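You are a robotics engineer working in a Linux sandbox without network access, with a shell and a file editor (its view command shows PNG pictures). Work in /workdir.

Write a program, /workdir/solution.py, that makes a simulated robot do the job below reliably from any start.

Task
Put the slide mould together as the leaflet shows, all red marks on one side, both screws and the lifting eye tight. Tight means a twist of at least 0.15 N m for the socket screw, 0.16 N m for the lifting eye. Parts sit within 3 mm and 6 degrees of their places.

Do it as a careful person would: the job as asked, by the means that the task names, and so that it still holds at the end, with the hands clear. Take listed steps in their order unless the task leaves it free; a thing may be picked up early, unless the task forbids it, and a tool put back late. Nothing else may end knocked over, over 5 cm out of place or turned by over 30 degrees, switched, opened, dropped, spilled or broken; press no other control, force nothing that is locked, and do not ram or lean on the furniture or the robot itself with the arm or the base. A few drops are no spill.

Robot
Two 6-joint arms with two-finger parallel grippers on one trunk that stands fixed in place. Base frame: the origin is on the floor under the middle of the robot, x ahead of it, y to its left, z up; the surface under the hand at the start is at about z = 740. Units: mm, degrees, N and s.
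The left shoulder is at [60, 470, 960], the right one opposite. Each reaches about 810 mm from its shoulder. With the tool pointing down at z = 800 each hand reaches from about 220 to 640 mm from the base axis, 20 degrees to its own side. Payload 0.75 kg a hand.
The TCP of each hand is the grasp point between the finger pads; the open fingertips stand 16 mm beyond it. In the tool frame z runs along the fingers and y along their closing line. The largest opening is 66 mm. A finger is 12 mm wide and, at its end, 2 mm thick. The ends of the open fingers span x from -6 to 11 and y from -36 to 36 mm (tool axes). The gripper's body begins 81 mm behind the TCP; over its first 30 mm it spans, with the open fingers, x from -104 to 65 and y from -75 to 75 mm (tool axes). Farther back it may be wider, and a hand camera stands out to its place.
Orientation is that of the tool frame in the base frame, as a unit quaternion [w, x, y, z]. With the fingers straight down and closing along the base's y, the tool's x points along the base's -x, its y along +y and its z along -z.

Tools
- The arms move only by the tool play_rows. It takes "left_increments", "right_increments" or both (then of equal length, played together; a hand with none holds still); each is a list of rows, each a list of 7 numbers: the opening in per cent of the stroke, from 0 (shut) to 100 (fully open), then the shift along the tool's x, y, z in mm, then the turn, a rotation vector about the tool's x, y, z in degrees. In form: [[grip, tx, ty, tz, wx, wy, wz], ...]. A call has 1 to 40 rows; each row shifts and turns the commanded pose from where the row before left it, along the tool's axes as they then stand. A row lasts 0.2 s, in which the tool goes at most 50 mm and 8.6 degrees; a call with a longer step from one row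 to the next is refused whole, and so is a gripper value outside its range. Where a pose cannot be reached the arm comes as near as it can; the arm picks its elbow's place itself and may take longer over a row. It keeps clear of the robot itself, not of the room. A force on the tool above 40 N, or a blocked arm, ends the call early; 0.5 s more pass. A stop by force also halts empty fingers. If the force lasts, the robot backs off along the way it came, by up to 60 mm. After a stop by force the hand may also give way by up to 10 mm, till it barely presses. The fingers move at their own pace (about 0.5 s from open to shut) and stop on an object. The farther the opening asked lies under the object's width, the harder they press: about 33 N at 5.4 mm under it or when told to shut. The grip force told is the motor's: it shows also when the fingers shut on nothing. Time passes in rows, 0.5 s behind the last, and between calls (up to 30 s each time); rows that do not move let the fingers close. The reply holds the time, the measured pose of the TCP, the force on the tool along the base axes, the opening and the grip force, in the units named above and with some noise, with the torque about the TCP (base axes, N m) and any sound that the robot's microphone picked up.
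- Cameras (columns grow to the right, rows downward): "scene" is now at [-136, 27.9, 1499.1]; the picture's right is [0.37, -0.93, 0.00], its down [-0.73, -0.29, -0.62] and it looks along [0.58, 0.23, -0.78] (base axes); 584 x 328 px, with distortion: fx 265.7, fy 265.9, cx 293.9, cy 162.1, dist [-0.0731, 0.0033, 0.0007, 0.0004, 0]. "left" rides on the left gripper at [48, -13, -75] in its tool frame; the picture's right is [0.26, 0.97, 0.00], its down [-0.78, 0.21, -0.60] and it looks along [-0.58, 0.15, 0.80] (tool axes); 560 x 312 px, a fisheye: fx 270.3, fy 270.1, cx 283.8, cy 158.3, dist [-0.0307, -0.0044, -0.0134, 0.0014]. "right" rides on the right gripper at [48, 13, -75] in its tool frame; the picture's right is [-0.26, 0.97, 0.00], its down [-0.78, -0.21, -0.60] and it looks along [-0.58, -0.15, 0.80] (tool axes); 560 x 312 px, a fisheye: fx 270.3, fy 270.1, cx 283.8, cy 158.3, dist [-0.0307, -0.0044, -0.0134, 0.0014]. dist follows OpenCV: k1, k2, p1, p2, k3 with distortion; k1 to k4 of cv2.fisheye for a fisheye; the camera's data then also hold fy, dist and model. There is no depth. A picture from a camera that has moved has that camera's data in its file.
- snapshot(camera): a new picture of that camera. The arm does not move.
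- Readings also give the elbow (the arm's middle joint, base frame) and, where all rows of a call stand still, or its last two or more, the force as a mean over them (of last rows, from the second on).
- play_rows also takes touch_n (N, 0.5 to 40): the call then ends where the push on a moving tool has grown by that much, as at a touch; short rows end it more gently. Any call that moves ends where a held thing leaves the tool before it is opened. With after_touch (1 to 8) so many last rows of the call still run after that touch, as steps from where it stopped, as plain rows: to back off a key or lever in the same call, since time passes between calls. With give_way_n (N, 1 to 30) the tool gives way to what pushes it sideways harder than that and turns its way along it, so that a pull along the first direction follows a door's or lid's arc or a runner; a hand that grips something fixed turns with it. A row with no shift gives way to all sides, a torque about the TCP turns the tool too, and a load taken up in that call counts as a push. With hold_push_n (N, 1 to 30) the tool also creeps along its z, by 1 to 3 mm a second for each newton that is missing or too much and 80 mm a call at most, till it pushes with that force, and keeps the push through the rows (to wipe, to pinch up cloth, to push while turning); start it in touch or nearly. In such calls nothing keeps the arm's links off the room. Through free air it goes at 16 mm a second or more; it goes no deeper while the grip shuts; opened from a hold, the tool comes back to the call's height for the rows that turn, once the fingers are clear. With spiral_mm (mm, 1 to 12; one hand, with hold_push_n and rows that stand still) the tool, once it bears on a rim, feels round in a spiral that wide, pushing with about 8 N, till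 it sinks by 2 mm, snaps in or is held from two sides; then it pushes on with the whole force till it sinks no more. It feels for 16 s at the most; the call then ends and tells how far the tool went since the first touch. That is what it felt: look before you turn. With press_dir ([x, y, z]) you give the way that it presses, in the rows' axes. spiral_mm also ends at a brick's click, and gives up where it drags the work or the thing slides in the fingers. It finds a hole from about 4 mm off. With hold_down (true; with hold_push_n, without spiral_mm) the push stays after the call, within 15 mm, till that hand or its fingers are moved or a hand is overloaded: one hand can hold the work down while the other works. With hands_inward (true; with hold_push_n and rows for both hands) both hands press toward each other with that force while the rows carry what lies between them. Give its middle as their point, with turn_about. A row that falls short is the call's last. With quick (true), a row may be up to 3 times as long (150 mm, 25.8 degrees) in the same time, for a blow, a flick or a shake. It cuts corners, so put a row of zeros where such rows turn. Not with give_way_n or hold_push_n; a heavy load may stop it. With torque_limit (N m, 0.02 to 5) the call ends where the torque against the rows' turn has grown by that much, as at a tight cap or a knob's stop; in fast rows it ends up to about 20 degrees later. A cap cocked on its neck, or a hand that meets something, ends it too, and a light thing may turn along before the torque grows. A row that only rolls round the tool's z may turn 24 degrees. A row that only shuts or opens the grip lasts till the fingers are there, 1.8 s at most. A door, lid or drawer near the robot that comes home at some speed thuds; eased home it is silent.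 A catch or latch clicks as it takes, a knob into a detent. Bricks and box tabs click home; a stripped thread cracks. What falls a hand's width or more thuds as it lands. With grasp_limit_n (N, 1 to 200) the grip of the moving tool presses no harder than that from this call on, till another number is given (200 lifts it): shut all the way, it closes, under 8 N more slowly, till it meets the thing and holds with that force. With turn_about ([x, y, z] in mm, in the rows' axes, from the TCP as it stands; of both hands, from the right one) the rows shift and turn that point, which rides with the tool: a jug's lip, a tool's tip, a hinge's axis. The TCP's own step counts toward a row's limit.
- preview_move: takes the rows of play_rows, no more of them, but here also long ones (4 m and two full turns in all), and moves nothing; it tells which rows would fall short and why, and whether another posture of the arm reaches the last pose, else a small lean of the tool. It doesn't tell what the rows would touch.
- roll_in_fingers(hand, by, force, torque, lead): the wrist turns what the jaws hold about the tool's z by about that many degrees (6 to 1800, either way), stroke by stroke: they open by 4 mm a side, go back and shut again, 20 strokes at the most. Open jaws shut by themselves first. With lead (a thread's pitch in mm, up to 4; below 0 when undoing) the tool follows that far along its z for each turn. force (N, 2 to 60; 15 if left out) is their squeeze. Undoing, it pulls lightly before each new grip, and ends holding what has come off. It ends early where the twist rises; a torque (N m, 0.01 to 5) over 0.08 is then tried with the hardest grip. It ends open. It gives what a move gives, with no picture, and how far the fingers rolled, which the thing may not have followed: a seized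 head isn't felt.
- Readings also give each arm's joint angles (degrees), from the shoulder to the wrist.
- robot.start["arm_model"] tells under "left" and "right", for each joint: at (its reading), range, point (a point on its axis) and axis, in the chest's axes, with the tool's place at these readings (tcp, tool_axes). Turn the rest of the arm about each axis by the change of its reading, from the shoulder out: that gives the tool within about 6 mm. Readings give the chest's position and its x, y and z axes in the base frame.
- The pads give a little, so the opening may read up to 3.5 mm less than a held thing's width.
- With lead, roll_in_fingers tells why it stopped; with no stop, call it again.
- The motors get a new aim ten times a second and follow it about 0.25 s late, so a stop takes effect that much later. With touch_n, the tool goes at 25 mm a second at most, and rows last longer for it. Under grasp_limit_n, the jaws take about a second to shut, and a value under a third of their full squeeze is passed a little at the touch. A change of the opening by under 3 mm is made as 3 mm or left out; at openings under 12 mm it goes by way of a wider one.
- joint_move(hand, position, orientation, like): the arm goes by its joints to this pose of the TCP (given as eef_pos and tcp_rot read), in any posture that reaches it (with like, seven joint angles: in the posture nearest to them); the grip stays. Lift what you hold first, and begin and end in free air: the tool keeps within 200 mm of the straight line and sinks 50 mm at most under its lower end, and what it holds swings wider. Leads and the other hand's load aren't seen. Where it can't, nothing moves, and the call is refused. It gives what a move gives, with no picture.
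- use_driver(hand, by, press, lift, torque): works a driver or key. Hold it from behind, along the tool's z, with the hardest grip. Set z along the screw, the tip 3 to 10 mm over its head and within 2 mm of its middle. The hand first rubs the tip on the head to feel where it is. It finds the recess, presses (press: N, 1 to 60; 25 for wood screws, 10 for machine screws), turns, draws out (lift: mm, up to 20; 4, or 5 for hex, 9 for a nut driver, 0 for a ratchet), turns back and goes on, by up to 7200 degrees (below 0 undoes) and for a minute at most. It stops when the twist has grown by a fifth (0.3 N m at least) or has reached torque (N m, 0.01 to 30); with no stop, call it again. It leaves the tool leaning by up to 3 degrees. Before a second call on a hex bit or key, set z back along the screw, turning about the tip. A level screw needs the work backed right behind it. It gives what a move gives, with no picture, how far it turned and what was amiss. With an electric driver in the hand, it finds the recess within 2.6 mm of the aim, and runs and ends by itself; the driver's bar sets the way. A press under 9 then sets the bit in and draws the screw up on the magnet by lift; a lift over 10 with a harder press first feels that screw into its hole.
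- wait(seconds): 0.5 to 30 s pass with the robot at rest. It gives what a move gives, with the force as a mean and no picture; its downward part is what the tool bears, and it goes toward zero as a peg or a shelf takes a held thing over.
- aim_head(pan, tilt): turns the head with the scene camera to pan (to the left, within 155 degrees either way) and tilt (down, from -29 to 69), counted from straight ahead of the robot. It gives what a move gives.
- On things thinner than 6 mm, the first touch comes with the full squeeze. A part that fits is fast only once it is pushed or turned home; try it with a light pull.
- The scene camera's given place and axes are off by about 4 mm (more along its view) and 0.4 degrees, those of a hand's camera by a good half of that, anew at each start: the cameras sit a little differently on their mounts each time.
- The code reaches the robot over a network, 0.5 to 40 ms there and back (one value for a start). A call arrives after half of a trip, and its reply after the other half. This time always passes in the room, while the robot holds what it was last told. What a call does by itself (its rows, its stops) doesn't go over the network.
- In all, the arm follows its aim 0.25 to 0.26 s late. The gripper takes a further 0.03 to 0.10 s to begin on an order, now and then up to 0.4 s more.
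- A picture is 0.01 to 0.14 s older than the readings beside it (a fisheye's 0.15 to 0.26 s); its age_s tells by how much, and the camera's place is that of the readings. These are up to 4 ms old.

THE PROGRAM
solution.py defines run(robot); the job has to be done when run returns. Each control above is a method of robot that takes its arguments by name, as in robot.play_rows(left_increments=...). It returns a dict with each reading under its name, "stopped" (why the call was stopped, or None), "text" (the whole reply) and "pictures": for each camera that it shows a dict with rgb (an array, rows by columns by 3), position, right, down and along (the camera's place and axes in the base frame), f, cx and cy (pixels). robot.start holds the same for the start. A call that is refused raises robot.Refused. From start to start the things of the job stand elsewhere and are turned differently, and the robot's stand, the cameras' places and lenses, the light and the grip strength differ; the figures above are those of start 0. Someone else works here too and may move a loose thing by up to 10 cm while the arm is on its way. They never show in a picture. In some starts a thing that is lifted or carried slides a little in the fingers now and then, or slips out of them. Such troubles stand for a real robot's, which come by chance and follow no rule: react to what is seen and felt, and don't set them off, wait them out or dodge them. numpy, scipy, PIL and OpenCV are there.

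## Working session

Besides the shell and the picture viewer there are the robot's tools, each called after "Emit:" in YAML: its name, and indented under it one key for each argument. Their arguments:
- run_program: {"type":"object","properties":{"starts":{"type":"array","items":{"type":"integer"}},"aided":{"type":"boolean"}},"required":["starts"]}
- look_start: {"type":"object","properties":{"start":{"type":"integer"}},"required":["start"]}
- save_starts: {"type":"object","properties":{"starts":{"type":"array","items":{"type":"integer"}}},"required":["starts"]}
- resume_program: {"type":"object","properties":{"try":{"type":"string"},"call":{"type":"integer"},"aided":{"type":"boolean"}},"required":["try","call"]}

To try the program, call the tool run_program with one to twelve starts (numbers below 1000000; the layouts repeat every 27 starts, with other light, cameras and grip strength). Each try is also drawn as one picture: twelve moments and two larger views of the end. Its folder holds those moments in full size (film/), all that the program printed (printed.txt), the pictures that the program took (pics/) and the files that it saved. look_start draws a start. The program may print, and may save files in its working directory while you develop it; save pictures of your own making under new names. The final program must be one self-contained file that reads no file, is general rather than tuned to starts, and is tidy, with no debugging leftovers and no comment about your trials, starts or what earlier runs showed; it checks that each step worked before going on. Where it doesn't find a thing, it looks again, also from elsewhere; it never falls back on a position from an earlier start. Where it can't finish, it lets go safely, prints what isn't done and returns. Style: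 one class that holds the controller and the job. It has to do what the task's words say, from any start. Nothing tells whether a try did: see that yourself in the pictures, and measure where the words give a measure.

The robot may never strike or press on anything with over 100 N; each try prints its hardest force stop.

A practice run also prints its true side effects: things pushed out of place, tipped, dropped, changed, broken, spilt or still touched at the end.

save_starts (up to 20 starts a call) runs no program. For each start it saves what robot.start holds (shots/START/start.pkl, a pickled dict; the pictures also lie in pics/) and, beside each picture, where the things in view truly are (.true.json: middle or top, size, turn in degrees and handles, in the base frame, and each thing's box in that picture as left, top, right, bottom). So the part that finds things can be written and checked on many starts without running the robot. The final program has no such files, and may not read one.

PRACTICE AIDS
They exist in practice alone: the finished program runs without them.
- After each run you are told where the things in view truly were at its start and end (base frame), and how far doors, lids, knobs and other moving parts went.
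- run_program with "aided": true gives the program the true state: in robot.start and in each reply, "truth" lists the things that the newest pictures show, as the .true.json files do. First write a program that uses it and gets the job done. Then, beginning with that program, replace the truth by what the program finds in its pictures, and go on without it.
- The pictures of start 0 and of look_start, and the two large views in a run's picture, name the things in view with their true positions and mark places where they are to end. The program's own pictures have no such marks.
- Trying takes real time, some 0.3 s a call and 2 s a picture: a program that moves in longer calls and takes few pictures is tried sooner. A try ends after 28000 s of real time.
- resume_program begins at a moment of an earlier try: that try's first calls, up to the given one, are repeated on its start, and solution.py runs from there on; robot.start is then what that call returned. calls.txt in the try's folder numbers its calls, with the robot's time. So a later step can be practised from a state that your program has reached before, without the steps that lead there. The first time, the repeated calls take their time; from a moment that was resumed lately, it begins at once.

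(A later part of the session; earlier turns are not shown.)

```bash
cd /workdir; sed -n 1,420p src/f_job.py
```

```text
# ---------------------------------------------------------------- the job

TABLE_AREA = (170, 760, -440, 660)
NUDGE = 125.0
TRIES = 20
RISKY = 45.0
OUT_OF_REACH = 'out of reach'
PITCH = 1.25
SLIPS = ([(0, 0, 0, 0, 4), (0, 0, 0, 0, 9), (7, 0, 0, 0, 6), (-7, 0, 0, 0, 6), (0, 0, 0, -5, 4), (0, 0, 0, 5, 4),
          (0, 5, 0, 0, 6), (0, -5, 0, 0, 6), (0, 0, 0, -10, 4), (0, 0, 0, 11, 4), (0, 0, 7, 0, 5), (0, 0, -7, 0, 5)]
         + [(pitch, 0, 0, 0, 6) for pitch in (15, -15, 26, -26)])
WASHER_SLIPS = [(0, 0, aside, 0, 2) for aside in (0, 2.5, -2.5, 5, -5, 7.5, -7.5)]
PECKS = [(0, 0), (0, 0), (1.4, 0), (-1.4, 0), (0, 1.4), (0, -1.4), (1.8, 1.8), (-1.8, -1.8), (1.8, -1.8), (-1.8, 1.8)]
LEANINGS = [frame(5 * Z, turn(turn(Z * way) @ X * angle)) @ frame(-5 * Z) for angle in (7, 13) for way in range(0, 360, 45)]
ROCKING = [(ahead, aside, 0) for aside in (0, 1.5, -1.5, 3, -3) for ahead in (3.5, -3.5)]
REVERSED = flat(0, 0, 0, 180)
RUN_UP = np.array([0.45, 0.7, 0.7, 0.9, 0.9, 0.9])
SURVEY = {'left': [('base', 0, 0), ('base', 0, -70), ('base', 0, 70), ('top plate', 0, 0), ('cavity plate', -15, 0),
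                   ('top plate', 15, 60)],
          'right': [('rack', 0, 0), ('rack', 0, 70), ('rack', -15, -70), ('core', -10, 0), ('base', 20, 0),
                    ('base', 20, 60)]}


def new_thing(name, on=None, place=None):
    """It stands at place on another thing, or on the table; pose is None while it is held or lost.

    goal is the seat that it is meant for. A lost part was last seen or felt at the pose last, and may have dropped into one of its homes.
    felt: it has just been felt to go into its seat. stuck: it is in its seat, but not as it should be."""
    return Record(name=name, kind=KINDS[name], shape=SHAPES[name], pose=None, on=on, place=place, seat=None, last=None,
                  goal=None, homes=[], tried=[], searches=0, turned=0.0, felt=False, stuck=False, done=False)


def square(point, half):
    return point[0] - half, point[0] + half, point[1] - half, point[1] + half


def coloured(view, kind, pose):
    """Tells whether a picture lacks grey where a yellow or red part would be."""
    grey = sample(view, view.colours['grey'], carry(pose, kind.marks[0][0][2])[None]).mean()
    return kind.colour not in ('yellow', 'red') or grey < 0.6


def marked(view, kind, pose):
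    """How much red a picture shows where a plate's mark would be."""
    return sample(view, view.colours['red'], carry(pose, kind.marks[0][2][2])[None]).mean()


def credible(kind, guess, colour):
    """Tells whether a guess shows enough of a thing's colour, or else fits its edges beyond doubt."""
    return guess.colour > colour or guess.score > kind.sure + 0.17 and not kind.name.endswith('plug')


def middle_of(thing, pose=None):
    return carry(thing.pose if pose is None else pose, thing.kind.middle)


class MouldJob:
    """Works the robot's arms and cameras, and puts the slide mould together with them."""

    def __init__(self, robot):
        self.robot, self.now = robot, robot.start
        self.arms = [new_arm('left', 1), new_arm('right', -1)]
        self.things = [new_thing(name) for name in ('base', 'top plate', 'cavity plate', 'core', 'rack', 'insert', 'bush', 'eye')]
        self.base, self.rack = self.thing('base'), self.thing('rack')
        self.things += [new_thing(name, self.rack, frame(place)) for name, place in RACKED]
        self.wall = np.zeros((len(MAP_X), len(MAP_Y)))
        self.offside = self.clutter = self.wall > 0
        self.area, self.scene, self.calibrated, self.ready = TABLE_AREA, None, False, False

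    # ------------------------------------------------------------ readings and moves

    def call(self, tool, **options):
        reply = getattr(self.robot, tool)(**options)
        if 'time_s' in reply:
            self.now = reply
        self.record(tool, options, reply)  #D
        return reply

    def reading(self, arm, name):
        return self.now[f'{arm.name}_{name}']

    def told_pose(self, arm):
        return pose_of(self.reading(arm, 'eef_pos'), self.reading(arm, 'tcp_rot'))

    def joints(self, arm):
        """The joint angles as read; the tool's pose tells them more finely than their own readings."""
        joints, spare = solve(arm.told, self.told_pose(arm))
        return joints if spare > 0.5 else np.delete(self.reading(arm, 'joint angles'), 2)

    def tool(self, arm):
        """Where the tool truly is."""
        return pose_at(arm, self.joints(arm) + arm.zeros)

    def move_joints(self, arm, aim):
        """Takes the command straight to joint angles. Gives why it was stopped, or None."""
        pose = pose_at(arm.told, aim)
        position, orientation = pose[:3, 3].round(1), np.roll(Rotation.from_matrix(pose[:3, :3]).as_quat(), 1).round(3)
        stop = self.call('joint_move', hand=arm.name, position=position.tolist(), orientation=orientation.tolist(),
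                         like=np.insert(aim, 2, 0).tolist())['stopped']
        arm.aim, arm.command = None if stop else aim, pose_of(position, orientation)
        return stop

    def sync(self, arm):
        """Sets the command, which is no longer known after a stop, to a pose at which the arm stays where it is."""
        joints, arm.aim = self.joints(arm), None
        try:
            self.move_joints(arm, joints - lag_at(arm, joints, np.zeros(6)))
        except self.robot.Refused:
            arm.aim = None
            self.log('  sync refused')  #D
        if arm.aim is None:
            arm.aim, arm.command = self.joints(arm), self.told_pose(arm)

    def after_stop(self, arm, stop):
        for other in self.arms:
            other.aim = None
        self.sync(arm)
        if arm.part and 'left the tool' in str(stop):
            self.miss(arm)

    def steer(self, arm, aim):
        """Takes the command a short way by the joints, which is more exact than by rows."""
        try:
            stop = self.move_joints(arm, aim)
        except self.robot.Refused:
            self.log('  steer refused')  #D
            self.play(arm, [aim])
        else:
            if stop:
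                self.after_stop(arm, stop)

    def play(self, arm, aims=(), still=0, **options):
        """Takes the command through joint angles, then holds it for some rows. Gives why it was stopped, or None.

        The robot rounds rows to tenths, so each row makes up for the rounding of the one before."""
        if arm.aim is None:
            self.sync(arm)
        steps = []
        for joints in aims:
            start, end = arm.command, pose_at(arm.told, joints)
            step = step_between(start, end)
            count = int(max(np.linalg.norm(step[:3]) / 48, np.linalg.norm(step[3:]) / 8.3)) + 1
            for index in range(count):
                steps.append(step_between(arm.command, between(start, end, (index + 1) / count)).round(1).tolist())
                arm.command = moved(arm.command, np.array(steps[-1]))
        rows = [[100 * arm.opening / STROKE, *step] for step in steps + [[0] * 6] * still]
        aim, arm.aim = [arm.aim, *aims][-1], None
        for first in range(0, len(rows), 40):
            reply = self.call('play_rows', **{f'{arm.name}_increments': rows[first:first + 40]}, **options)
            stop = reply['stopped'] or (OUT_OF_REACH if OUT_OF_REACH in reply['text'] else None)
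            if stop or 'hold_push_n' in options:
                self.after_stop(arm, stop)
                return stop
        arm.aim = aim
        return None

    def ahead_of_lag(self, arm, path):
        """The commands that take the arm through true joint angles, and how far each joint runs one way at the end."""
        if arm.aim is None:
            self.sync(arm)
        here = self.joints(arm)
        lag, run, aims = here - arm.aim, np.zeros(6), []
        for joints in path - arm.zeros:
            change = joints - here
            run = np.where(change * run >= 0, run + change, change)
            lag = lag + (lag_at(arm, joints, change) - lag) * (1 - np.exp(-np.abs(change) / 0.2))
            aims.append(joints - lag)
            here = joints
        return aims, run

    def glide(self, arm, path, free=True, **options):
        """Takes the arm through true joint angles. In free air it learns its lag, and must get there."""
        goal = pose_at(arm, path[-1])
        if arm.load and arm.load.mass > 0.5:
            eased = spare_shoulder(arm, self.joints(arm) + arm.zeros, path)
            gaps = [clearance(arm, self.room(), np.array([pose_at(arm, joints) for joints in way]), bulk(arm)) for way in (path, eased)]
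            if free and (gaps[1] < np.minimum(0, gaps[0] - 6)).any():
                raise RuntimeError(f'the {arm.part.name} is too heavy to be carried there')
            path = eased
        aims, run = self.ahead_of_lag(arm, path)
        arm.parked = False
        stop = self.play(arm, aims, **options)
        self.note_lag(arm, path[-1] - arm.zeros, run, free and not stop)  #D
        if free and stop and (stop != OUT_OF_REACH or np.linalg.norm((self.tool(arm) - goal)[:3, 3]) > 12):
            raise RuntimeError(f'the {arm.name} arm did not get there: {stop}')
        if free and not stop:
            learn_lag(arm, path[-1] - arm.zeros, run, self.joints(arm) - arm.aim)
        return stop

    def sink(self, arm, level, lag=None):
        """Goes on straight down to a level, with the lag that the joints have had on the way down, or have now."""
        start, lag = self.tool(arm), self.joints(arm) - arm.aim if lag is None else lag
        self.steer(arm, joint_path(arm, [raised(start, level - start[2, 3])])[0] - arm.zeros - lag)

    def line(self, arm, pose, step=15, **options):
        return self.glide(arm, joint_path(arm, straight(arm, self.tool(arm), pose, step)), **options)

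    def rise(self, arm, height):
        """Goes straight up, slowly at first."""
        start = self.tool(arm)
        self.line(arm, raised(start, 10), 4, free=False)
        self.line(arm, raised(start, height), 8)

    def travel(self, arm, pose):
        """Takes the tool to a pose, over all that stands in its way, with the other arm parked."""
        for other in self.arms:
            if other is not arm:
                self.park(other)
        self.glide(arm, way_to(arm, self.room(), self.tool(arm), pose))

    def park(self, arm):
        if not arm.parked:
            self.glide(arm, way_to(arm, self.room(), self.tool(arm), arm.park))
            arm.parked = True

    def grip(self, arm, opening):
        """Moves the fingers, and gives the opening that they come to."""
        arm.opening = opening
        for _ in range(3):
            if not self.play(arm, still=3):
                break
        return self.reading(arm, 'opening')

    def pinch(self, arm):
        """Shuts the fingers while their tips press lightly on what a thin part lies on."""
        rows = [[100 * arm.opening / STROKE] + [0] * 6] * 6 + [[0] * 7] * 5
        self.call('play_rows', **{f'{arm.name}_increments': rows}, hold_push_n=6, press_dir=self.down(arm))
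        arm.aim = None
        return self.grip(arm, 0)

    def down(self, arm):
        """Straight down, in the tool's axes."""
        return (-self.told_pose(arm)[2, :3]).tolist()

    def seek(self, arm, force):
        """Feels for a hole in a spiral, pressing straight down."""
        self.play(arm, still=10, hold_push_n=force, spiral_mm=4, press_dir=self.down(arm))

    # ------------------------------------------------------------ what stands where

    def thing(self, name):
        return next(thing for thing in self.things if thing.name == name)

    def riders(self, thing):
        return [other for other in self.things if other.on is thing]

    def standing(self, but=None):
        """The things whose places are known, leaving out one and what it carries."""
        return [thing for thing in self.things
                if thing.pose is not None and (but is None or (thing is not but and thing.on is not but))]

    def room(self, but=None):
        return new_room(self.standing(but), self.wall, self.clutter)

    def settle(self, thing, pose):
        """Notes where a thing is, and with it all that it carries. None: its place isn't known."""
        if pose is not None and thing.kind.large and thing.on is None:
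            pose = flat(*pose[:2, 3], TABLE, yaw_of(pose))
        thing.pose = pose
        for rider in self.riders(thing):
            rider.pose = None if pose is None else pose @ rider.place

    def lodge(self, part, home):
        """Notes that a part stands at a place on another thing."""
        part.on, part.place, part.seat = home.on, home.place, home.seat
        self.settle(part, home.on.pose @ home.place)

    def uproot(self, thing):
        """Notes that a thing is no longer where it was."""
        thing.last = thing.pose
        thing.homes = [Record(on=thing.on, place=thing.place, seat=thing.seat)] if thing.on else []
        thing.on = thing.seat = None
        self.settle(thing, None)

    def miss(self, arm):
        """Notes that the held part has gone."""
        part, arm.part, arm.load = arm.part, None, None
        part.last = self.tool(arm) @ arm.hold
        raise RuntimeError(f'the {part.name} slipped out of the fingers')

    # ------------------------------------------------------------ looking

    def look(self, arm):
        """A picture from a hand's camera. The first ones tell, by the fingers, how the camera is mounted."""
        self.call('wait', seconds=0.5)
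        view = new_view(self.call('snapshot', camera=arm.name)['pictures'][arm.name])
        arm.opening_read = self.reading(arm, 'opening')
        if len(arm.mounts) < 6 and not arm.part:
            told = view.pose = inverse(self.told_pose(arm)) @ view.pose
            fingers = new_body(finger_shape(arm.opening_read), np.eye(4))
            found = fit(view, [fingers], told, (2, 2, 3.5, 0.25, 0.25, 0.25), 6)
            arm.mounts.append((found.score, step_between(found.pose, told)))
            best = max(score for score, _ in arm.mounts)
            arm.mount = moved(told, np.median([step for score, step in arm.mounts if score > best - 0.08], 0))
            self.log('mount', arm.name, found.score, arm.mounts[-1][1])  #D
        arm.view = view
        self.note_view(arm, view)  #D
        return aimed(arm, self.tool(arm), arm.opening_read)

    def look_at(self, arms, tools_of, bodies):
        """Looks at some bodies from the first safe pose, among those offered for each arm, that shows them well."""
        room, offers = self.room(), []
        for arm in arms:
            points = bulk(arm)
            for rank, tool in enumerate(tools_of(arm)):
                tool = within_reach(arm, tool)
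                cost = posture_costs(arm, tool)
                if np.isfinite(cost) and clearance(arm, room, tool[None], points)[0] > (8 if self.calibrated else 40):
                    view = aimed(arm, tool, max(arm.opening, arm.opening_read if arm.part else 0))
                    others = self.near(bodies[0].pose[:3, 3]) + [body for body in bodies if not hasattr(body, 'kind')]
                    shown = sum(len(visible(view, body, others)) for body in bodies)
                    offers.append((shown, rank + 0.3 * cost + arm.parked, arm, tool))
        if not offers:
            raise RuntimeError('there is no place from which to look')
        most = max(offer[0] for offer in offers)
        _, _, arm, tool = min((offer for offer in offers if offer[0] >= 0.7 * most), key=lambda offer: offer[1])
        self.travel(arm, tool)
        return self.look(arm)

    def look_over(self, arms, body, point, distance, rolls=(0, 80, -80)):
        """Looks at a body from well above it."""
        return self.look_at(arms, lambda arm: viewpoints(arm, point, distance, (0, -20, 20, 40, 55), rolls), [body])

    def near(self, point, but=None):
        return [thing for thing in self.standing(but)
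                if np.linalg.norm(thing.pose[:2, 3] - point[:2]) < (300 if thing.kind.large else 150)]

    def measure(self, view, thing, pose, doubt, spread=None):
        """Fits a thing, with all that it carries, to a picture, starting from a pose."""
        kind, lying = thing.kind, spread is None and not thing.kind.large
        if lying:
            grazing = ramp(angle_between(view.pose[:3, 3] - pose[:3, 3], Z), 50, 70)
            spread = (5, 5, 2 * grazing, 0, 0, 0 if kind.round and abs(pose[2, 2]) > 0.9 else 10)
        elif spread is None and not view.fisheye:
            spread = (5, 5, 0 if self.calibrated else 5, 0, 0, 4)
        elif spread is None:
            spread = (5, 5, 1.5, 0.3, 0.3, 3) if self.calibrated else (12, 12, 12, 4, 4, 4)
        riders = [new_body(rider.shape, pose @ rider.place) for rider in self.riders(thing)]
        origin = frame(middle_of(thing, pose))
        others = self.near(origin[:3, 3], thing)
        found = fit(view, [new_body(kind.shape, pose)] + riders, origin, spread, doubt, others)
        if thing.name == 'eye' and pose[2, 2] < 0.7:
            tinted = fit(view, [new_body(SHAPES['grey of the eye'], pose)], origin, spread, doubt, others, True)
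            found = tinted if tinted.score > found.score - 0.15 else found
        found.pose = found.pose @ inverse(origin) @ pose
        if lying:
            found.pose[2, 3] = pose[2, 3]
        return found

    def marks(self, thing, rest):
        """The colours by which a thing shows: on the rack, those of its parts; on the base, those of its highest plate."""
        riders = self.riders(thing)
        plates = [rider for rider in riders if rider.name.endswith('plate')]
        if plates:
            plate = max(plates, key=lambda rider: rider.place[2, 3])
            return [(colour, weight, points if colour == 'any' else carry(plate.place, points))
                    for colour, weight, points in plate.kind.marks[0]]
        marks = list(thing.kind.marks[rest])
        for rider in riders if thing is self.rack else []:
            for colour, weight, points in rider.kind.marks[0]:
                points = carry(rider.place, points)
                share = {'pin': 0.05, 'washer': 0.1, 'screw': 0.2}.get(rider.name, 0.25)
                marks.append((colour, weight * share, points[points[:, 2] > 22][:10]))
        return [mark for mark in marks if len(mark[2])]

    def grounds(self, thing, area):
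        """The level places within an area on which a thing may lie: the table and, if it gets carried, the large things."""
        grounds = [new_ground(area, self.standing(thing), blind=lambda places: self.wall[cells_of(places)] > 25,
                              allowed=lambda places: (self.wall[cells_of(places)] == 0)
                              & (thing.kind.large | (places[..., 0] < 270) | ~self.offside[cells_of(places)]))]
        large = [other for other in self.standing(thing) if other.kind.decks and thing.kind.grasps and self.calibrated]
        tops = cv2.morphologyEx(heights_of(large, self.wall), cv2.MORPH_CLOSE, disc(70 if thing.kind.large else 0))
        for other, deck in [(other, deck) for other in large for deck in other.kind.decks]:
            floor, points = other.pose[2, 3] + deck, carry(other.pose, other.kind.points)
            low, high = np.maximum(points.min(0)[:2], area[::2]), np.minimum(points.max(0)[:2], area[1::2])
            if (low < high).all() and (np.abs(tops - floor) < 1).any():
                others = [body for body in self.standing(thing)
                          if body is not other and carry(body.pose, body.kind.crown)[2] > floor + 1]
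                grounds.append(new_ground((low[0], high[0], low[1], high[1]), others, floor, other.on or other,
                                          lambda places: np.abs(tops[cells_of(places)] - places[..., 2]) < 1))
        return grounds

    def guesses(self, view, thing, area, count=3):
        """Where, within an area, a picture may show a thing; the likeliest first.

        They are found by colour, by edges in a close picture, and from where the thing last was."""
        kind, found, grounds = thing.kind, [], self.grounds(thing, area)
        close = view.fisheye and bool(kind.grasps) and not kind.name.endswith('plate')
        bare = wiped(view, self.standing(thing)) if close else view
        for index, rest in enumerate(kind.rests + kind.perches):
            size, marks = np.ptp(carry(rest, kind.points), axis=0), self.marks(thing, index)
            turns = [0] if kind.round and abs(rest[2, 2]) > 0.9 else range(0, 360, 5 if size[:2].max() > 55 else 15)
            pitch = 3 if kind.large else 1.25 if view.fisheye else 2
            perched = index >= len(kind.rests)
            for ground in grounds[perched:]:
                poses = [] if perched else spot(view, marks, ground, turns, pitch, 2 if ground.on else count)
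                if close and size[2] < 30 or kind.grasps and size[2] < 31 and not ground.on:
                    poses += scan(bare, kind.shape, rest, ground, turns, 0.8 * pitch, 2 if ground.on else 4)
                if perched:
                    poses = [spins[colour_scores(view, marks, ground, spins).argmax()] for spins in (spins_of(pose, 4) for pose in poses)]
                if kind.large and thing.last is not None and not ground.on:
                    poses.append(flat(*thing.last[:2, 3], TABLE, yaw_of(thing.last)))
                for pose in poses:
                    guess = self.measure(view if thing.name == 'eye' else bare, thing, pose @ rest, 2.5 * pitch)
                    guess.colour = colour_scores(view, marks, ground, np.array([pose, guess.pose @ inverse(rest)])) @ (0.3, 0.7)
                    guess.on = ground.on
                    found.append(guess)
        found.sort(key=lambda guess: -guess.score * (2 if view.fisheye else 1) - guess.colour)
        self.note_guesses(view, thing, found)  #D
        return found

    def adopt(self, thing, guess):
        """Notes that a thing lies where a guess has it."""
        thing.on, thing.place = guess.on, guess.on and inverse(guess.on.pose) @ guess.pose
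        self.settle(thing, guess.pose)

    def track(self, view, thing, widely=True):
        """Tells whether a picture shows a thing at its known place or, widely, as far off as someone may have moved it."""
        found = self.measure(view, thing, thing.pose, 5)
        if thing.name.endswith('plate') and marked(view, thing.kind, found.pose @ REVERSED) > marked(view, thing.kind, found.pose) + 0.5:
```

```bash
cd /workdir; sed -n 420,860p src/f_job.py
```

```text
        if thing.name.endswith('plate') and marked(view, thing.kind, found.pose @ REVERSED) > marked(view, thing.kind, found.pose) + 0.5:
            found = self.measure(view, thing, found.pose @ REVERSED, 5)
        found.on = None
        self.note_fit('track', view, thing, found)  #D
        if found.score < thing.kind.sure + 0.15 and widely:
            for guess in self.guesses(view, thing, square(thing.pose[:3, 3], NUDGE)):
                likely = thing.kind.grasps and not thing.name.endswith('plate') or guess.pose[:3, 0] @ thing.pose[:3, 0] > 0.5
                if likely and guess.score > found.score + 0.05 and credible(thing.kind, guess, thing.kind.plain / 2):
                    found = guess
        if found.score > thing.kind.sure:
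            self.adopt(thing, found)
        return found.score > thing.kind.sure

    def keep_up_with(self, view, arm, thing):
        """Tracks a thing in a close picture, and else in one from farther off. Tells whether the close one did."""
        if self.track(view, thing):
            return True
        if not self.track(self.look_over([arm], thing, middle_of(thing), 300), thing):
            self.uproot(thing)
            raise RuntimeError(f'the {thing.name} is not where it was')
        return False

    def leanings(self, view, part, rack):
        """Fits for a screw that leans in its wide hole, with the rack at a pose."""
        if part.name != 'screw' or part.on is not self.rack or part.place[2, 3] > 10:
            return []
        hole = min((place for name, place in RACKED if name == 'screw'), key=lambda place: abs(place[0] - part.place[0, 3]))
        return [self.measure(view, part, rack @ frame(hole) @ leaning, 3, (1, 1, 0, 3, 3, 0)) for leaning in LEANINGS]

    def sight(self, view, part):
        """Tells whether a picture shows a part on the thing that carries it, and notes just where."""
        found = self.measure(view, part, part.pose, 3, (2, 2, 0, 0, 0, 0 if part.kind.round and part.pose[2, 2] > 0.9 else 6))
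        if found.score < 0.55:
            found = max([found] + self.leanings(view, part, part.on.pose), key=lambda other: other.score + 0.1 * (other is found))
        self.note_fit('sight', view, part, found)  #D
        seen = found.score > (0.55 if part.name == 'washer' and part.on is self.base else 0.35)
        if seen:
            part.pose, part.place = found.pose, inverse(part.on.pose) @ found.pose
        return seen

    def inspect(self, part):
        """Looks how a part lies at its noted place on the base or the rack; tells whether it is there.

        On the bright plate a washer shows only from aside, and faintly."""
        kind, carrier, seat = part.kind, part.on, part.seat
        nominal = seat.place @ flat(0, 0, 0, yaw_of(part.place) * seat.spins) if seat else part.place
        spread = (0.7, 0.7, 4, 0, 0, 0) if kind.round else (2, 2, 4, 2, 2, 2) if kind.large else (0.7, 0.7, 4, 1, 1, 15)
        starts = [frame(height * Z) for height in (np.arange(-seat.thread, seat.entry + 5, 4.5) if seat else [0, 4])]
        starts += [frame((4 * way, 0, 3.3), turn(-2.2 * way * Y)) for way in (-1, 1) if kind.large]
        starts += [start @ flat(0, 0, 0, yaw) for start in starts for yaw in range(30, 180, 30) if part.name == 'eye']
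        point, faint = carry(part.pose, kind.crown), part.name == 'washer' and carrier is self.base
        if faint:
            spread = (1.5, 1.5, 0, 0, 0, 0)
            starts = [np.eye(4)] + [frame(aside) for radius in (2.5, 5) for aside in lifted(circle(0, 0, radius, int(2.4 * radius)), 0)]

        def offers(arm, again):
            tool = self.tool(arm)
            if faint:
                tools = viewpoints(arm, point, 160, (15, 25, 35, 5, -15, -30), (80, -80, 150, -150, 40) if again else (0, 80, -80, 150, -150))
                return [tool for tool in tools if 35 < angle_between(carry(tool, arm.mount[:3, 3]) - point, Z) < 52]
            close = [moved(tool, (*back, 0, 0, 0)) for back in ((0, 0, 0), (0, 0, -30), (40, 0, -40), (90, 0, -60))]
            far = viewpoints(arm, point, 240 if kind.large else 180, (0, -20, 20, 40), (80, -80) if again else (0, 80, -80))
            return far if again or np.linalg.norm(tool[:3, 3] - point) > 130 else close + far

        for again in (False, True):
            view = self.look_at(self.arms, lambda arm: offers(arm, again), [part])
            part.on = None
            under = self.measure(view, carrier, carrier.pose, 3)
            part.on = carrier
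            self.note_fit('under', view, carrier, under)  #D
            pose = (under.pose if under.score > 0.45 else carrier.pose) @ nominal
            fits = [self.measure(view, part, pose @ start, 1.2 if faint else 2.5, spread) for start in starts]
            if max(found.score for found in fits) < 0.5:
                fits += self.leanings(view, part, pose @ inverse(nominal))
            found = max(fits, key=lambda found: found.score - 0.003 * abs((found.pose - pose @ inverse(nominal) @ part.place)[2, 3]))
            self.note_fit('seated', view, part, found)  #D
            self.log('  lies', step_between(pose, found.pose), coloured(view, kind, found.pose))  #D
            seen = found.score > 0.53 and found.seen[0] >= 22 if faint else found.score > kind.sure - 0.05
            if seen and coloured(view, kind, found.pose) and (found.pose - pose)[2, 3] > -9:
                part.place = nominal @ inverse(pose) @ found.pose
                self.settle(carrier, pose @ inverse(nominal))
                return True
        return False

    def weigh_up(self, view, arm):
        """Tells whether a picture shows how the part lies in the fingers: as gripped, unless it has clearly slid since."""
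        part, pivot, tool = arm.part, frame(arm.grasp.middle), view.pose @ inverse(arm.mount)
        others = [new_body(thing.shape, inverse(tool) @ thing.pose) for thing in self.near(tool[:3, 3])]
        bare = Record(**{**vars(view), 'pose': arm.mount, 'screens': view.screens[:1]})
        best = None
        for pitch, roll, aside, up, doubt in WASHER_SLIPS if part.name == 'washer' else SLIPS:
            start = pivot @ frame(axes=turn((roll, pitch, 0))) @ inverse(pivot) @ arm.gripped @ frame((aside, 0, up))
            origin = start if part.name == 'washer' else pivot
            found = fit(bare, [new_body(part.shape, start)], origin, part.kind.slack, doubt, others)
            margin = 0.04 + 0.06 * (part.name == 'eye') + 0.08 * (up > 0 and not arm.bumped)
            if best is None or found.score > best.score + margin and sum(found.seen) > min(25, 0.75 * sum(best.seen)):
                best = Record(score=found.score, pose=found.pose @ inverse(origin) @ start, seen=found.seen, slid=bool(best))
            if best.score > (0.88 if part.name == 'washer' or arm.bumped else 0.7):
                break
        self.note_hold(bare, arm, best)  #D
        seen = best.score > (0.62 if part.name == 'washer' else part.kind.sure) and sum(best.seen) >= 8
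        if seen:
            arm.hold = best.pose
            if best.slid or part.kind.large:
                arm.gripped = best.pose
        view.screens[1:] = [new_body(part.shape, inverse(arm.mount) @ arm.hold)]
        return seen

    # ------------------------------------------------------------ getting to know the place

    def survey(self):
        """Finds the large things, and what else is in the way, in a picture from the head."""
        for arm in self.arms:
            self.park(arm)
        view = self.scene = new_view(self.call('snapshot', camera='scene')['pictures']['scene'])
        large = [thing for thing in self.things[:5] if thing.on is None]
        if self.calibrated:
            steady = [body for thing in large if thing.pose is not None for body in [thing] + self.riders(thing)]
            found = fit(view, steady, view.pose, (6, 6, 8, 0.5, 0.5, 0.5), 12)
            view.pose = view.pose @ inverse(found.pose) @ view.pose
            self.log('scene camera', found.scores)  #D
        for thing in large:
            if thing.pose is not None and self.measure(view, thing, thing.pose, 3).score > 0.55:
                continue
            thing.last = thing.last if thing.pose is None else thing.pose
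            best = self.guesses(view, thing, TABLE_AREA)[0]
            if best.score > 0.45 and not best.on:
                self.settle(thing, best.pose)
        self.chart()

    def chart(self):
        """Notes what the head's last picture shows besides the table and the known things."""
        wide, self.clutter = table_map(self.scene, self.standing())
        if not self.ready:
            self.offside, self.wall = wide, back_wall(wide)

    def first_sight(self, view, thing):
        """Finds a large thing in a picture from a hand whose place is as yet some degrees and centimetres off."""
        best = None
        for pose in spot(view, self.marks(thing, 0), new_ground(square(thing.pose[:3, 3], 45)),
                         yaw_of(thing.pose) + np.arange(-9, 10, 3), 3, 2):
            ray = view.pose[:3, 3] - pose[:3, 3]
            for height in (0, -14, 14):
                found = self.measure(view, thing, shifted(pose, ray / ray[2] * height), 10)
                again = self.measure(view, thing, found.pose, 10) if found.score < 0.75 else found
                best = max([found, again] + [best] * bool(best), key=lambda guess: guess.score)
                if best.score > 0.75:
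                    return best
        return best

    def calibrate_arms(self):
        """Looks at the large things from several sides with each hand, to learn where the arms truly point."""
        sightings = []
        for arm in self.arms:
            self.look(arm)
            own = []
            for name, tilt, roll in SURVEY[arm.name] + [(name, tilt - 10, roll + 35) for name, tilt, roll in SURVEY[arm.name]]:
                thing = self.thing(name)
                if thing.pose is None or len(own) == 6:
                    continue
                tilts = tilt + np.array([0, 10, -10, 20, -20, 30, 40])
                try:
                    view = self.look_at([arm], lambda arm: viewpoints(arm, thing.pose[:3, 3], 260, tilts, [roll], 885), [thing])
                except RuntimeError:
                    continue
                found = self.first_sight(view, thing)
                self.note_fit('first', view, thing, found)  #D
                if found.score > 0.62:
                    own.append(new_sighting(arm, self.joints(arm), view, thing, found))
            if len(own) < 3:
                raise RuntimeError(f'the {arm.name} hand sees too little to find its bearings')
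            sightings += own
        guesses = {thing.name: thing.pose for thing in self.standing()}
        while True:
            places, misfits = calibrate(self.arms, sightings, guesses)
            self.log('misfits', misfits)  #D
            if misfits.max() < 2.5 or len(sightings) <= 8:
                break
            sightings.pop(misfits.argmax())
        for name, pose in places.items():
            self.settle(self.thing(name), pose)
        self.calibrated = True
        self.note_calibration()  #D

    def confirm(self, part, pose):
        """Looks closely, from two sides, at a place on the table where a part may lie; tells whether it does."""
        kind, found = part.kind, []
        for rolls in ((0, 80, -80), (-70, 70, 130, -130, 20)):
            point = middle_of(part, pose)
            try:
                view = self.look_over(self.arms, new_body(part.shape, pose), point, 250 if kind.large else 190, rolls)
            except RuntimeError:
                break
            likely = [guess for guess in self.guesses(view, part, square(point, 20 if found else 35), 4)
                      if guess.score > kind.sure + (-0.08 if found else 0.03) and credible(kind, guess, kind.plain)]
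            if not likely or found and np.linalg.norm(middle_of(part, likely[0].pose) - point) > 12:
                return False
            found.append((likely[0].score - angle_between(view.pose[:3, 3] - point, Z) / 150, likely[0]))
            pose = likely[0].pose
        if found:
            self.adopt(part, max(found, key=lambda pair: pair[0])[1])
        return bool(found)

    def locate(self, part):
        """Looks for a part where it last was, from the head, and else all over the table. Tells whether it is found."""
        tried, rolls = [], np.roll((0, 80, -80), part.searches)

        def follow(view, area, most):
            for guess in self.guesses(view, part, area, 10):
                point = middle_of(part, guess.pose)
                near = min(np.linalg.norm((point - arm.root[:3, 3])[:2]) for arm in self.arms) < 770
                inside = point[1] < self.area[3] and (point[0] > TRUNK_FRONT + 18 or guess.score > 0.65) or part.kind.large
                fresh = all(np.linalg.norm(point - other) > 25 or guess.score > score + 0.15 for other, score in tried)
                likely = guess.score > max(0.55 - guess.colour, 0.28 * (view.fisheye or bool(guess.on)))
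                if most and near and inside and fresh and likely and credible(part.kind, guess, part.kind.plain / 2):
                    tried.append((point, guess.score))
                    most -= 1
                    if self.confirm(part, guess.pose):
                        return True
            return False

        def search(point, distance):
            try:
                view = self.look_over(self.arms, new_body(SHAPES['insert'], frame(point)), point, distance, rolls)
            except RuntimeError:
                return False
            return follow(view, square(point, distance / 2), 2)

        if part.last is None:
            return follow(self.scene, self.area, 5) or any(search(point, 340) for point in SWEEP)
        last = np.r_[part.last[:2, 3], TABLE]
        tops = [carry(thing.pose, (x, 0, max([22] + [rider.place[2, 3] for rider in self.riders(thing)])))
                for thing in (self.base, self.rack) for x in (-65, 65) if thing.pose is not None and not part.kind.large]
        tops, sweep = (sorted(points, key=lambda point: np.linalg.norm(point - last)) for points in (tops, SWEEP))
        return (search(last, 300) or any(search(point, 190) for point in tops if np.linalg.norm(point - last) < 160)
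                or follow(self.scene, self.area, 5) or any(search(point, 340) for point in sweep))

    def find(self, thing):
        """Finds a lost thing: in a place into which it may have dropped, or else on the table."""
        def distance(home):
            return np.linalg.norm((home.on.pose @ home.place - thing.last)[:2, 3])

        if thing.searches < 3:
            for home in sorted((home for home in thing.homes if distance(home) < 120), key=distance):
                self.lodge(thing, home)
                if self.inspect(thing):
                    return
                thing.on = thing.seat = thing.pose = None
            self.survey()
        if thing.pose is None and (thing.searches == 3 or not self.locate(thing)):
            thing.searches = min(3, thing.searches + 1)
            raise RuntimeError(f'the {thing.name} is nowhere to be seen')
        thing.searches = 0
        self.chart()

    # ------------------------------------------------------------ taking and putting

    def plan(self, part, seat):
        """The next hop of a part on its way to its seat. Where the way is risky, more places on the table are tried."""
        kind, room = part.kind, self.room(part)
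        goal = self.base.pose @ seat.place
        on_rib = part.name == 'washer' and part.on is self.rack and part.place[2, 3] > self.rack.kind.decks[0] + 4
        routes = []
        for spacing in (30, 10):
            stations = [new_station(spins_of(part.pose, spacing // 2) if kind.round else [part.pose], part.seat)]
            stations += stations_for(kind, part.pose, self.arms, room, spacing)
            if part.name == 'eye':
                stations += [new_station([pose], EYE_STAND) for pose in spins_of(self.base.pose @ EYE_STAND.place)]
            stations.append(new_station(spins_of(goal, spacing // 2) if seat.spins else [goal], seat))
            routes += [route for route in best_routes(kind, self.arms, room, stations) if (route.grasp.short > 0) == on_rib]
            if any(route.cost < RISKY for route in routes):
                break
        if not routes:
            raise RuntimeError(f'there is no way to take the {part.name} to its place')
        route = min(routes, key=lambda route: route.cost + 12 * part.tried.count((route.arm.name, route.number)))
        self.note_route(part, route)  #D
        return route

    def come_down(self, arm, part, grasp, tool):
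        """Lowers the open fingers round a part, and does it again if they come to rest too far off."""
        for again in range(3):
            if again:
                self.line(arm, raised(self.tool(arm), 14), 5, free=False)
            if grasp.resting:
                self.close_in(arm, raised(tool, 5), 0.7)
                self.sink(arm, tool[2, 3] - 2.5)
            else:
                self.line(arm, tool, 6)
            if grasp.resting and (self.tool(arm) - tool)[2, 3] < -1 and part.name != 'washer':
                self.sink(arm, tool[2, 3] - 7)
            error = (self.tool(arm) - tool)[:3, 3]
            self.log('  at grasp', error)  #D
            level = part.kind.large or (error[2] < 5.5 if grasp.resting else -1.8 < error[2] < 2.2)
            if level and abs(error @ unit(tool[:3, 0] * (1, 1, 0))) < 2.5:
                break
        if error[2] > (5.5 if grasp.resting else 3.5):
            raise RuntimeError(f'the fingers did not get down to the {part.name}')
        if grasp.resting and part.name != 'washer':
            self.sync(arm)
            self.sink(arm, self.tool(arm)[2, 3] - 2)

    def take(self, part, route):
        """Picks a part up. Gives False if it has been moved, so that the plan no longer holds."""
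        arm, grasp = route.arm, route.grasp
        spin, planned = inverse(part.pose) @ route.start, route.start @ grasp.pose
        top = carry(route.start, part.kind.points)[:, 2].max()
        clear = max(25, top - carry(planned, TIPS)[:, 2].min() + 9)
        arm.opening = grasp.opening
        backs = [(90, 0, -95), (60, 0, -130), (0, 0, -100)] if part.kind.large else [(0, 0, -HOVER), (30, 0, -HOVER - 20)]
        offers = [moved(planned, (*back, 0, 0, 0)) for back in backs] + [raised(planned, HOVER + 25), raised(planned, 150)]
        offers += viewpoints(arm, middle_of(part), 220 if part.kind.large else 150, (0, 20, -20, 40), (0, 80, -80))
        offers = [offer for offer in offers if angle_between(carry(offer, arm.mount[:3, 3]) - middle_of(part), Z) < 58]
        part.tried.append((arm.name, route.number))
        before, view = part.pose, self.look_at([arm], lambda arm: offers, [part])
        close = self.keep_up_with(view, arm, part.on or part)
        if part.on and not (close and self.sight(view, part)) and not self.inspect(part):
            self.uproot(part)
            raise RuntimeError(f'the {part.name} is not where it was')
        if part.kind.round and abs(before[2, 2]) > 0.9:
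            spin = flat(0, 0, 0, yaw_of(inverse(part.pose) @ route.start))
        tool = part.pose @ spin @ grasp.pose
        if np.linalg.norm(tool[:3, 3] - planned[:3, 3]) > 12 or np.linalg.norm(step_between(planned, tool)[3:]) > 10:
            part.tried.clear()
            return False
        if np.linalg.norm((self.tool(arm) - tool)[:2, 3]) > 12 or np.linalg.norm(step_between(self.tool(arm), tool)[3:]) > 12:
            self.travel(arm, raised(tool, max(clear, min(70, 0.8 * (self.tool(arm) - tool)[2, 3]))))
        self.line(arm, raised(tool, clear), 10)
        view = self.look(arm)
        seen = self.track(view, part.on or part, widely=False) and (not part.on or self.sight(view, part))
        if not seen and close and len(part.tried) < 2:
            return False
        self.seize(part, route, part.pose @ spin)
        part.tried.clear()
        return True

    def seize(self, part, route, pose):
        """Shuts the fingers on the part under them, lifts it, and sees how it hangs."""
        arm, grasp = route.arm, route.grasp
        self.come_down(arm, part, grasp, pose @ grasp.pose)
        width = self.pinch(arm) if grasp.resting and part.name == 'washer' else self.grip(arm, 0)
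        self.log('  shut', width, 'of', grasp.width)  #D
        if not (-2.5 if part.name == 'insert' else -4) < width - grasp.width < 2.5:
            self.grip(arm, grasp.opening)
            raise RuntimeError(f'the fingers did not close on the {part.name} as they should')
        meant = raised(pose @ grasp.pose, (self.tool(arm) - pose @ grasp.pose)[2, 3] * grasp.resting)
        offset = carry(inverse(self.tool(arm)) @ meant, grasp.middle) - grasp.middle
        arm.hold = arm.gripped = frame(offset * (1, 0, 1)) @ inverse(grasp.held)
        arm.part, arm.route, arm.grasp, arm.bumped = part, route, grasp, False
        height, on_table = lift_from(part.seat), part.on is None
        self.uproot(part)
        part.stuck, part.felt, part.turned = False, False, 0.0
        arm.load = load_of(part.kind, arm.hold)
        if part.kind.mass > 0.5 and on_table:
            self.draw_in(arm)
        foot = self.tool(arm)
        self.rise(arm, height)
        self.check_grip(arm)
        seen = self.weigh_up(self.look(arm), arm)
        if part.kind.large and not (seen and self.hangs_well(arm, width)):
            arm.load = None
            self.line(arm, foot, 4, free=False)
            self.grip(arm, grasp.opening)
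            self.miss(arm)

    def hangs_well(self, arm, width):
        """Tells whether a large part hangs level, and has not prised the fingers open. Less will do after some tries."""
        tilt, prised = angle_between((self.tool(arm) @ arm.hold)[:3, 2], Z), self.reading(arm, 'opening') - width
        self.log('  hangs', tilt, prised)  #D
        return tilt < 7 and prised < 1 if len(arm.part.tried) < 4 else tilt < 13

    def draw_in(self, arm):
        """Slides a gripped part over the table to where the shoulder can lift it."""
        tool = self.tool(arm)
        shift = best_slide(arm, self.room(), tool)
        self.log('  strain', strain(arm, tool, arm.load), 'slide', shift)  #D
        if shift.any():
            load, arm.load = arm.load, None
            try:
                self.line(arm, shifted(tool, shift), 6, free=False)
            finally:
                arm.load = load if arm.part else None
            self.log('  slid', (self.tool(arm) - tool)[:3, 3], strain(arm, self.tool(arm), load))  #D

    def check_grip(self, arm):
        if self.reading(arm, 'opening') < 0.4 * arm.grasp.width:
            self.miss(arm)

    def let_go(self, arm, pose, seat=None):
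        """Opens the fingers on a part that has come to rest at a pose, and rises clear of it."""
        part, grasp = arm.part, arm.grasp
        top = carry(pose, part.kind.points)[:, 2].max() - carry(self.tool(arm), TIPS)[:, 2].min()
        arm.part = arm.load = None
        if seat:
            self.lodge(part, Record(on=self.base, place=inverse(self.base.pose) @ pose, seat=seat))
        else:
            self.settle(part, pose)
        self.grip(arm, grasp.width + 4 if seat and seat.tight else grasp.opening)
        self.rise(arm, max(45, top + 15))

    def set_down(self, arm, pose):
        """Puts the held part on the table."""
        tool = raised(pose @ inverse(arm.hold), arm.grasp.short)
        self.travel(arm, raised(tool, 30))
        self.check_grip(arm)
        self.line(arm, raised(tool, 12), 8)
        arm.load = None
        tall = carry(tool, TIPS)[:, 2].min() > TABLE + 12 and not arm.part.kind.large
        for depth in (-3, -7, -11, -15) if tall else [0.5 if arm.grasp.short else -1.5]:
            self.line(arm, raised(tool, depth), 4, free=False)
            if (self.tool(arm) - tool)[2, 3] > depth + 2:
                break
        shift = (self.tool(arm) @ arm.hold - pose)[:3, 3]
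        self.log('  set down', shift)  #D
        self.let_go(arm, shifted(pose, shift * (1, 1, 0)))

    def lay_down(self, arm):
        """Lowers the held part till it rests on whatever is under it, and lets go."""
        tool, arm.load = self.tool(arm), None
        height = headroom(self.room().near, tool @ arm.hold, arm.part.kind.points)
        self.line(arm, raised(tool, -height - 3), 5, free=False, touch_n=8)
        self.let_go(arm, self.tool(arm) @ arm.hold)

    def line_up(self, arm, seat, place):
        """Brings the held part just over its seat, by sight. Gives the pose that it is to come to."""
        part = arm.part
        above = raised(self.base.pose @ place @ inverse(arm.hold), seat.entry + 18)
        ahead, aside = unit(above[:3, 0] * (1, 1, 0)), unit(above[:3, 1] * (1, 1, 0))
        steps = [100 * ahead, 110 * aside, -110 * aside, 70 * ahead + 70 * aside, 70 * ahead - 70 * aside]
        offers = [shifted(above, step + 12 * Z) for step in steps]
        if not part.name.endswith('plate'):
            offers = [above, raised(above, 15), raised(above, 35), shifted(above, 40 * ahead + 30 * Z)]
        if strain(arm, above, arm.load) > LIFTABLE - 0.5:
            lowest = max(solve(arm, raised(above, 12))[0][1], self.joints(arm)[1] + arm.zeros[1]) + 0.3
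            offers = [raised(offer, height) for height in (0, 25, 50, 75) for offer in offers + [shifted(above, -110 * ahead)]]
            offers = [offer for offer in offers if solve(arm, within_reach(arm, offer))[0][1] < lowest]
        before, sights = self.base.pose, [self.base] + self.riders(self.base)
        if part.name in ('washer', 'screw'):
            offers = [shifted(offer, -back * ahead) for offer in offers[:2] for back in (11, 25, 40)] + offers
            sights = [new_body(SHAPES['screw hole'], self.base.pose @ frame((*place[:2, 3], 65)))]
        view = self.look_at([arm], lambda arm: offers, sights)
        self.check_grip(arm)
```

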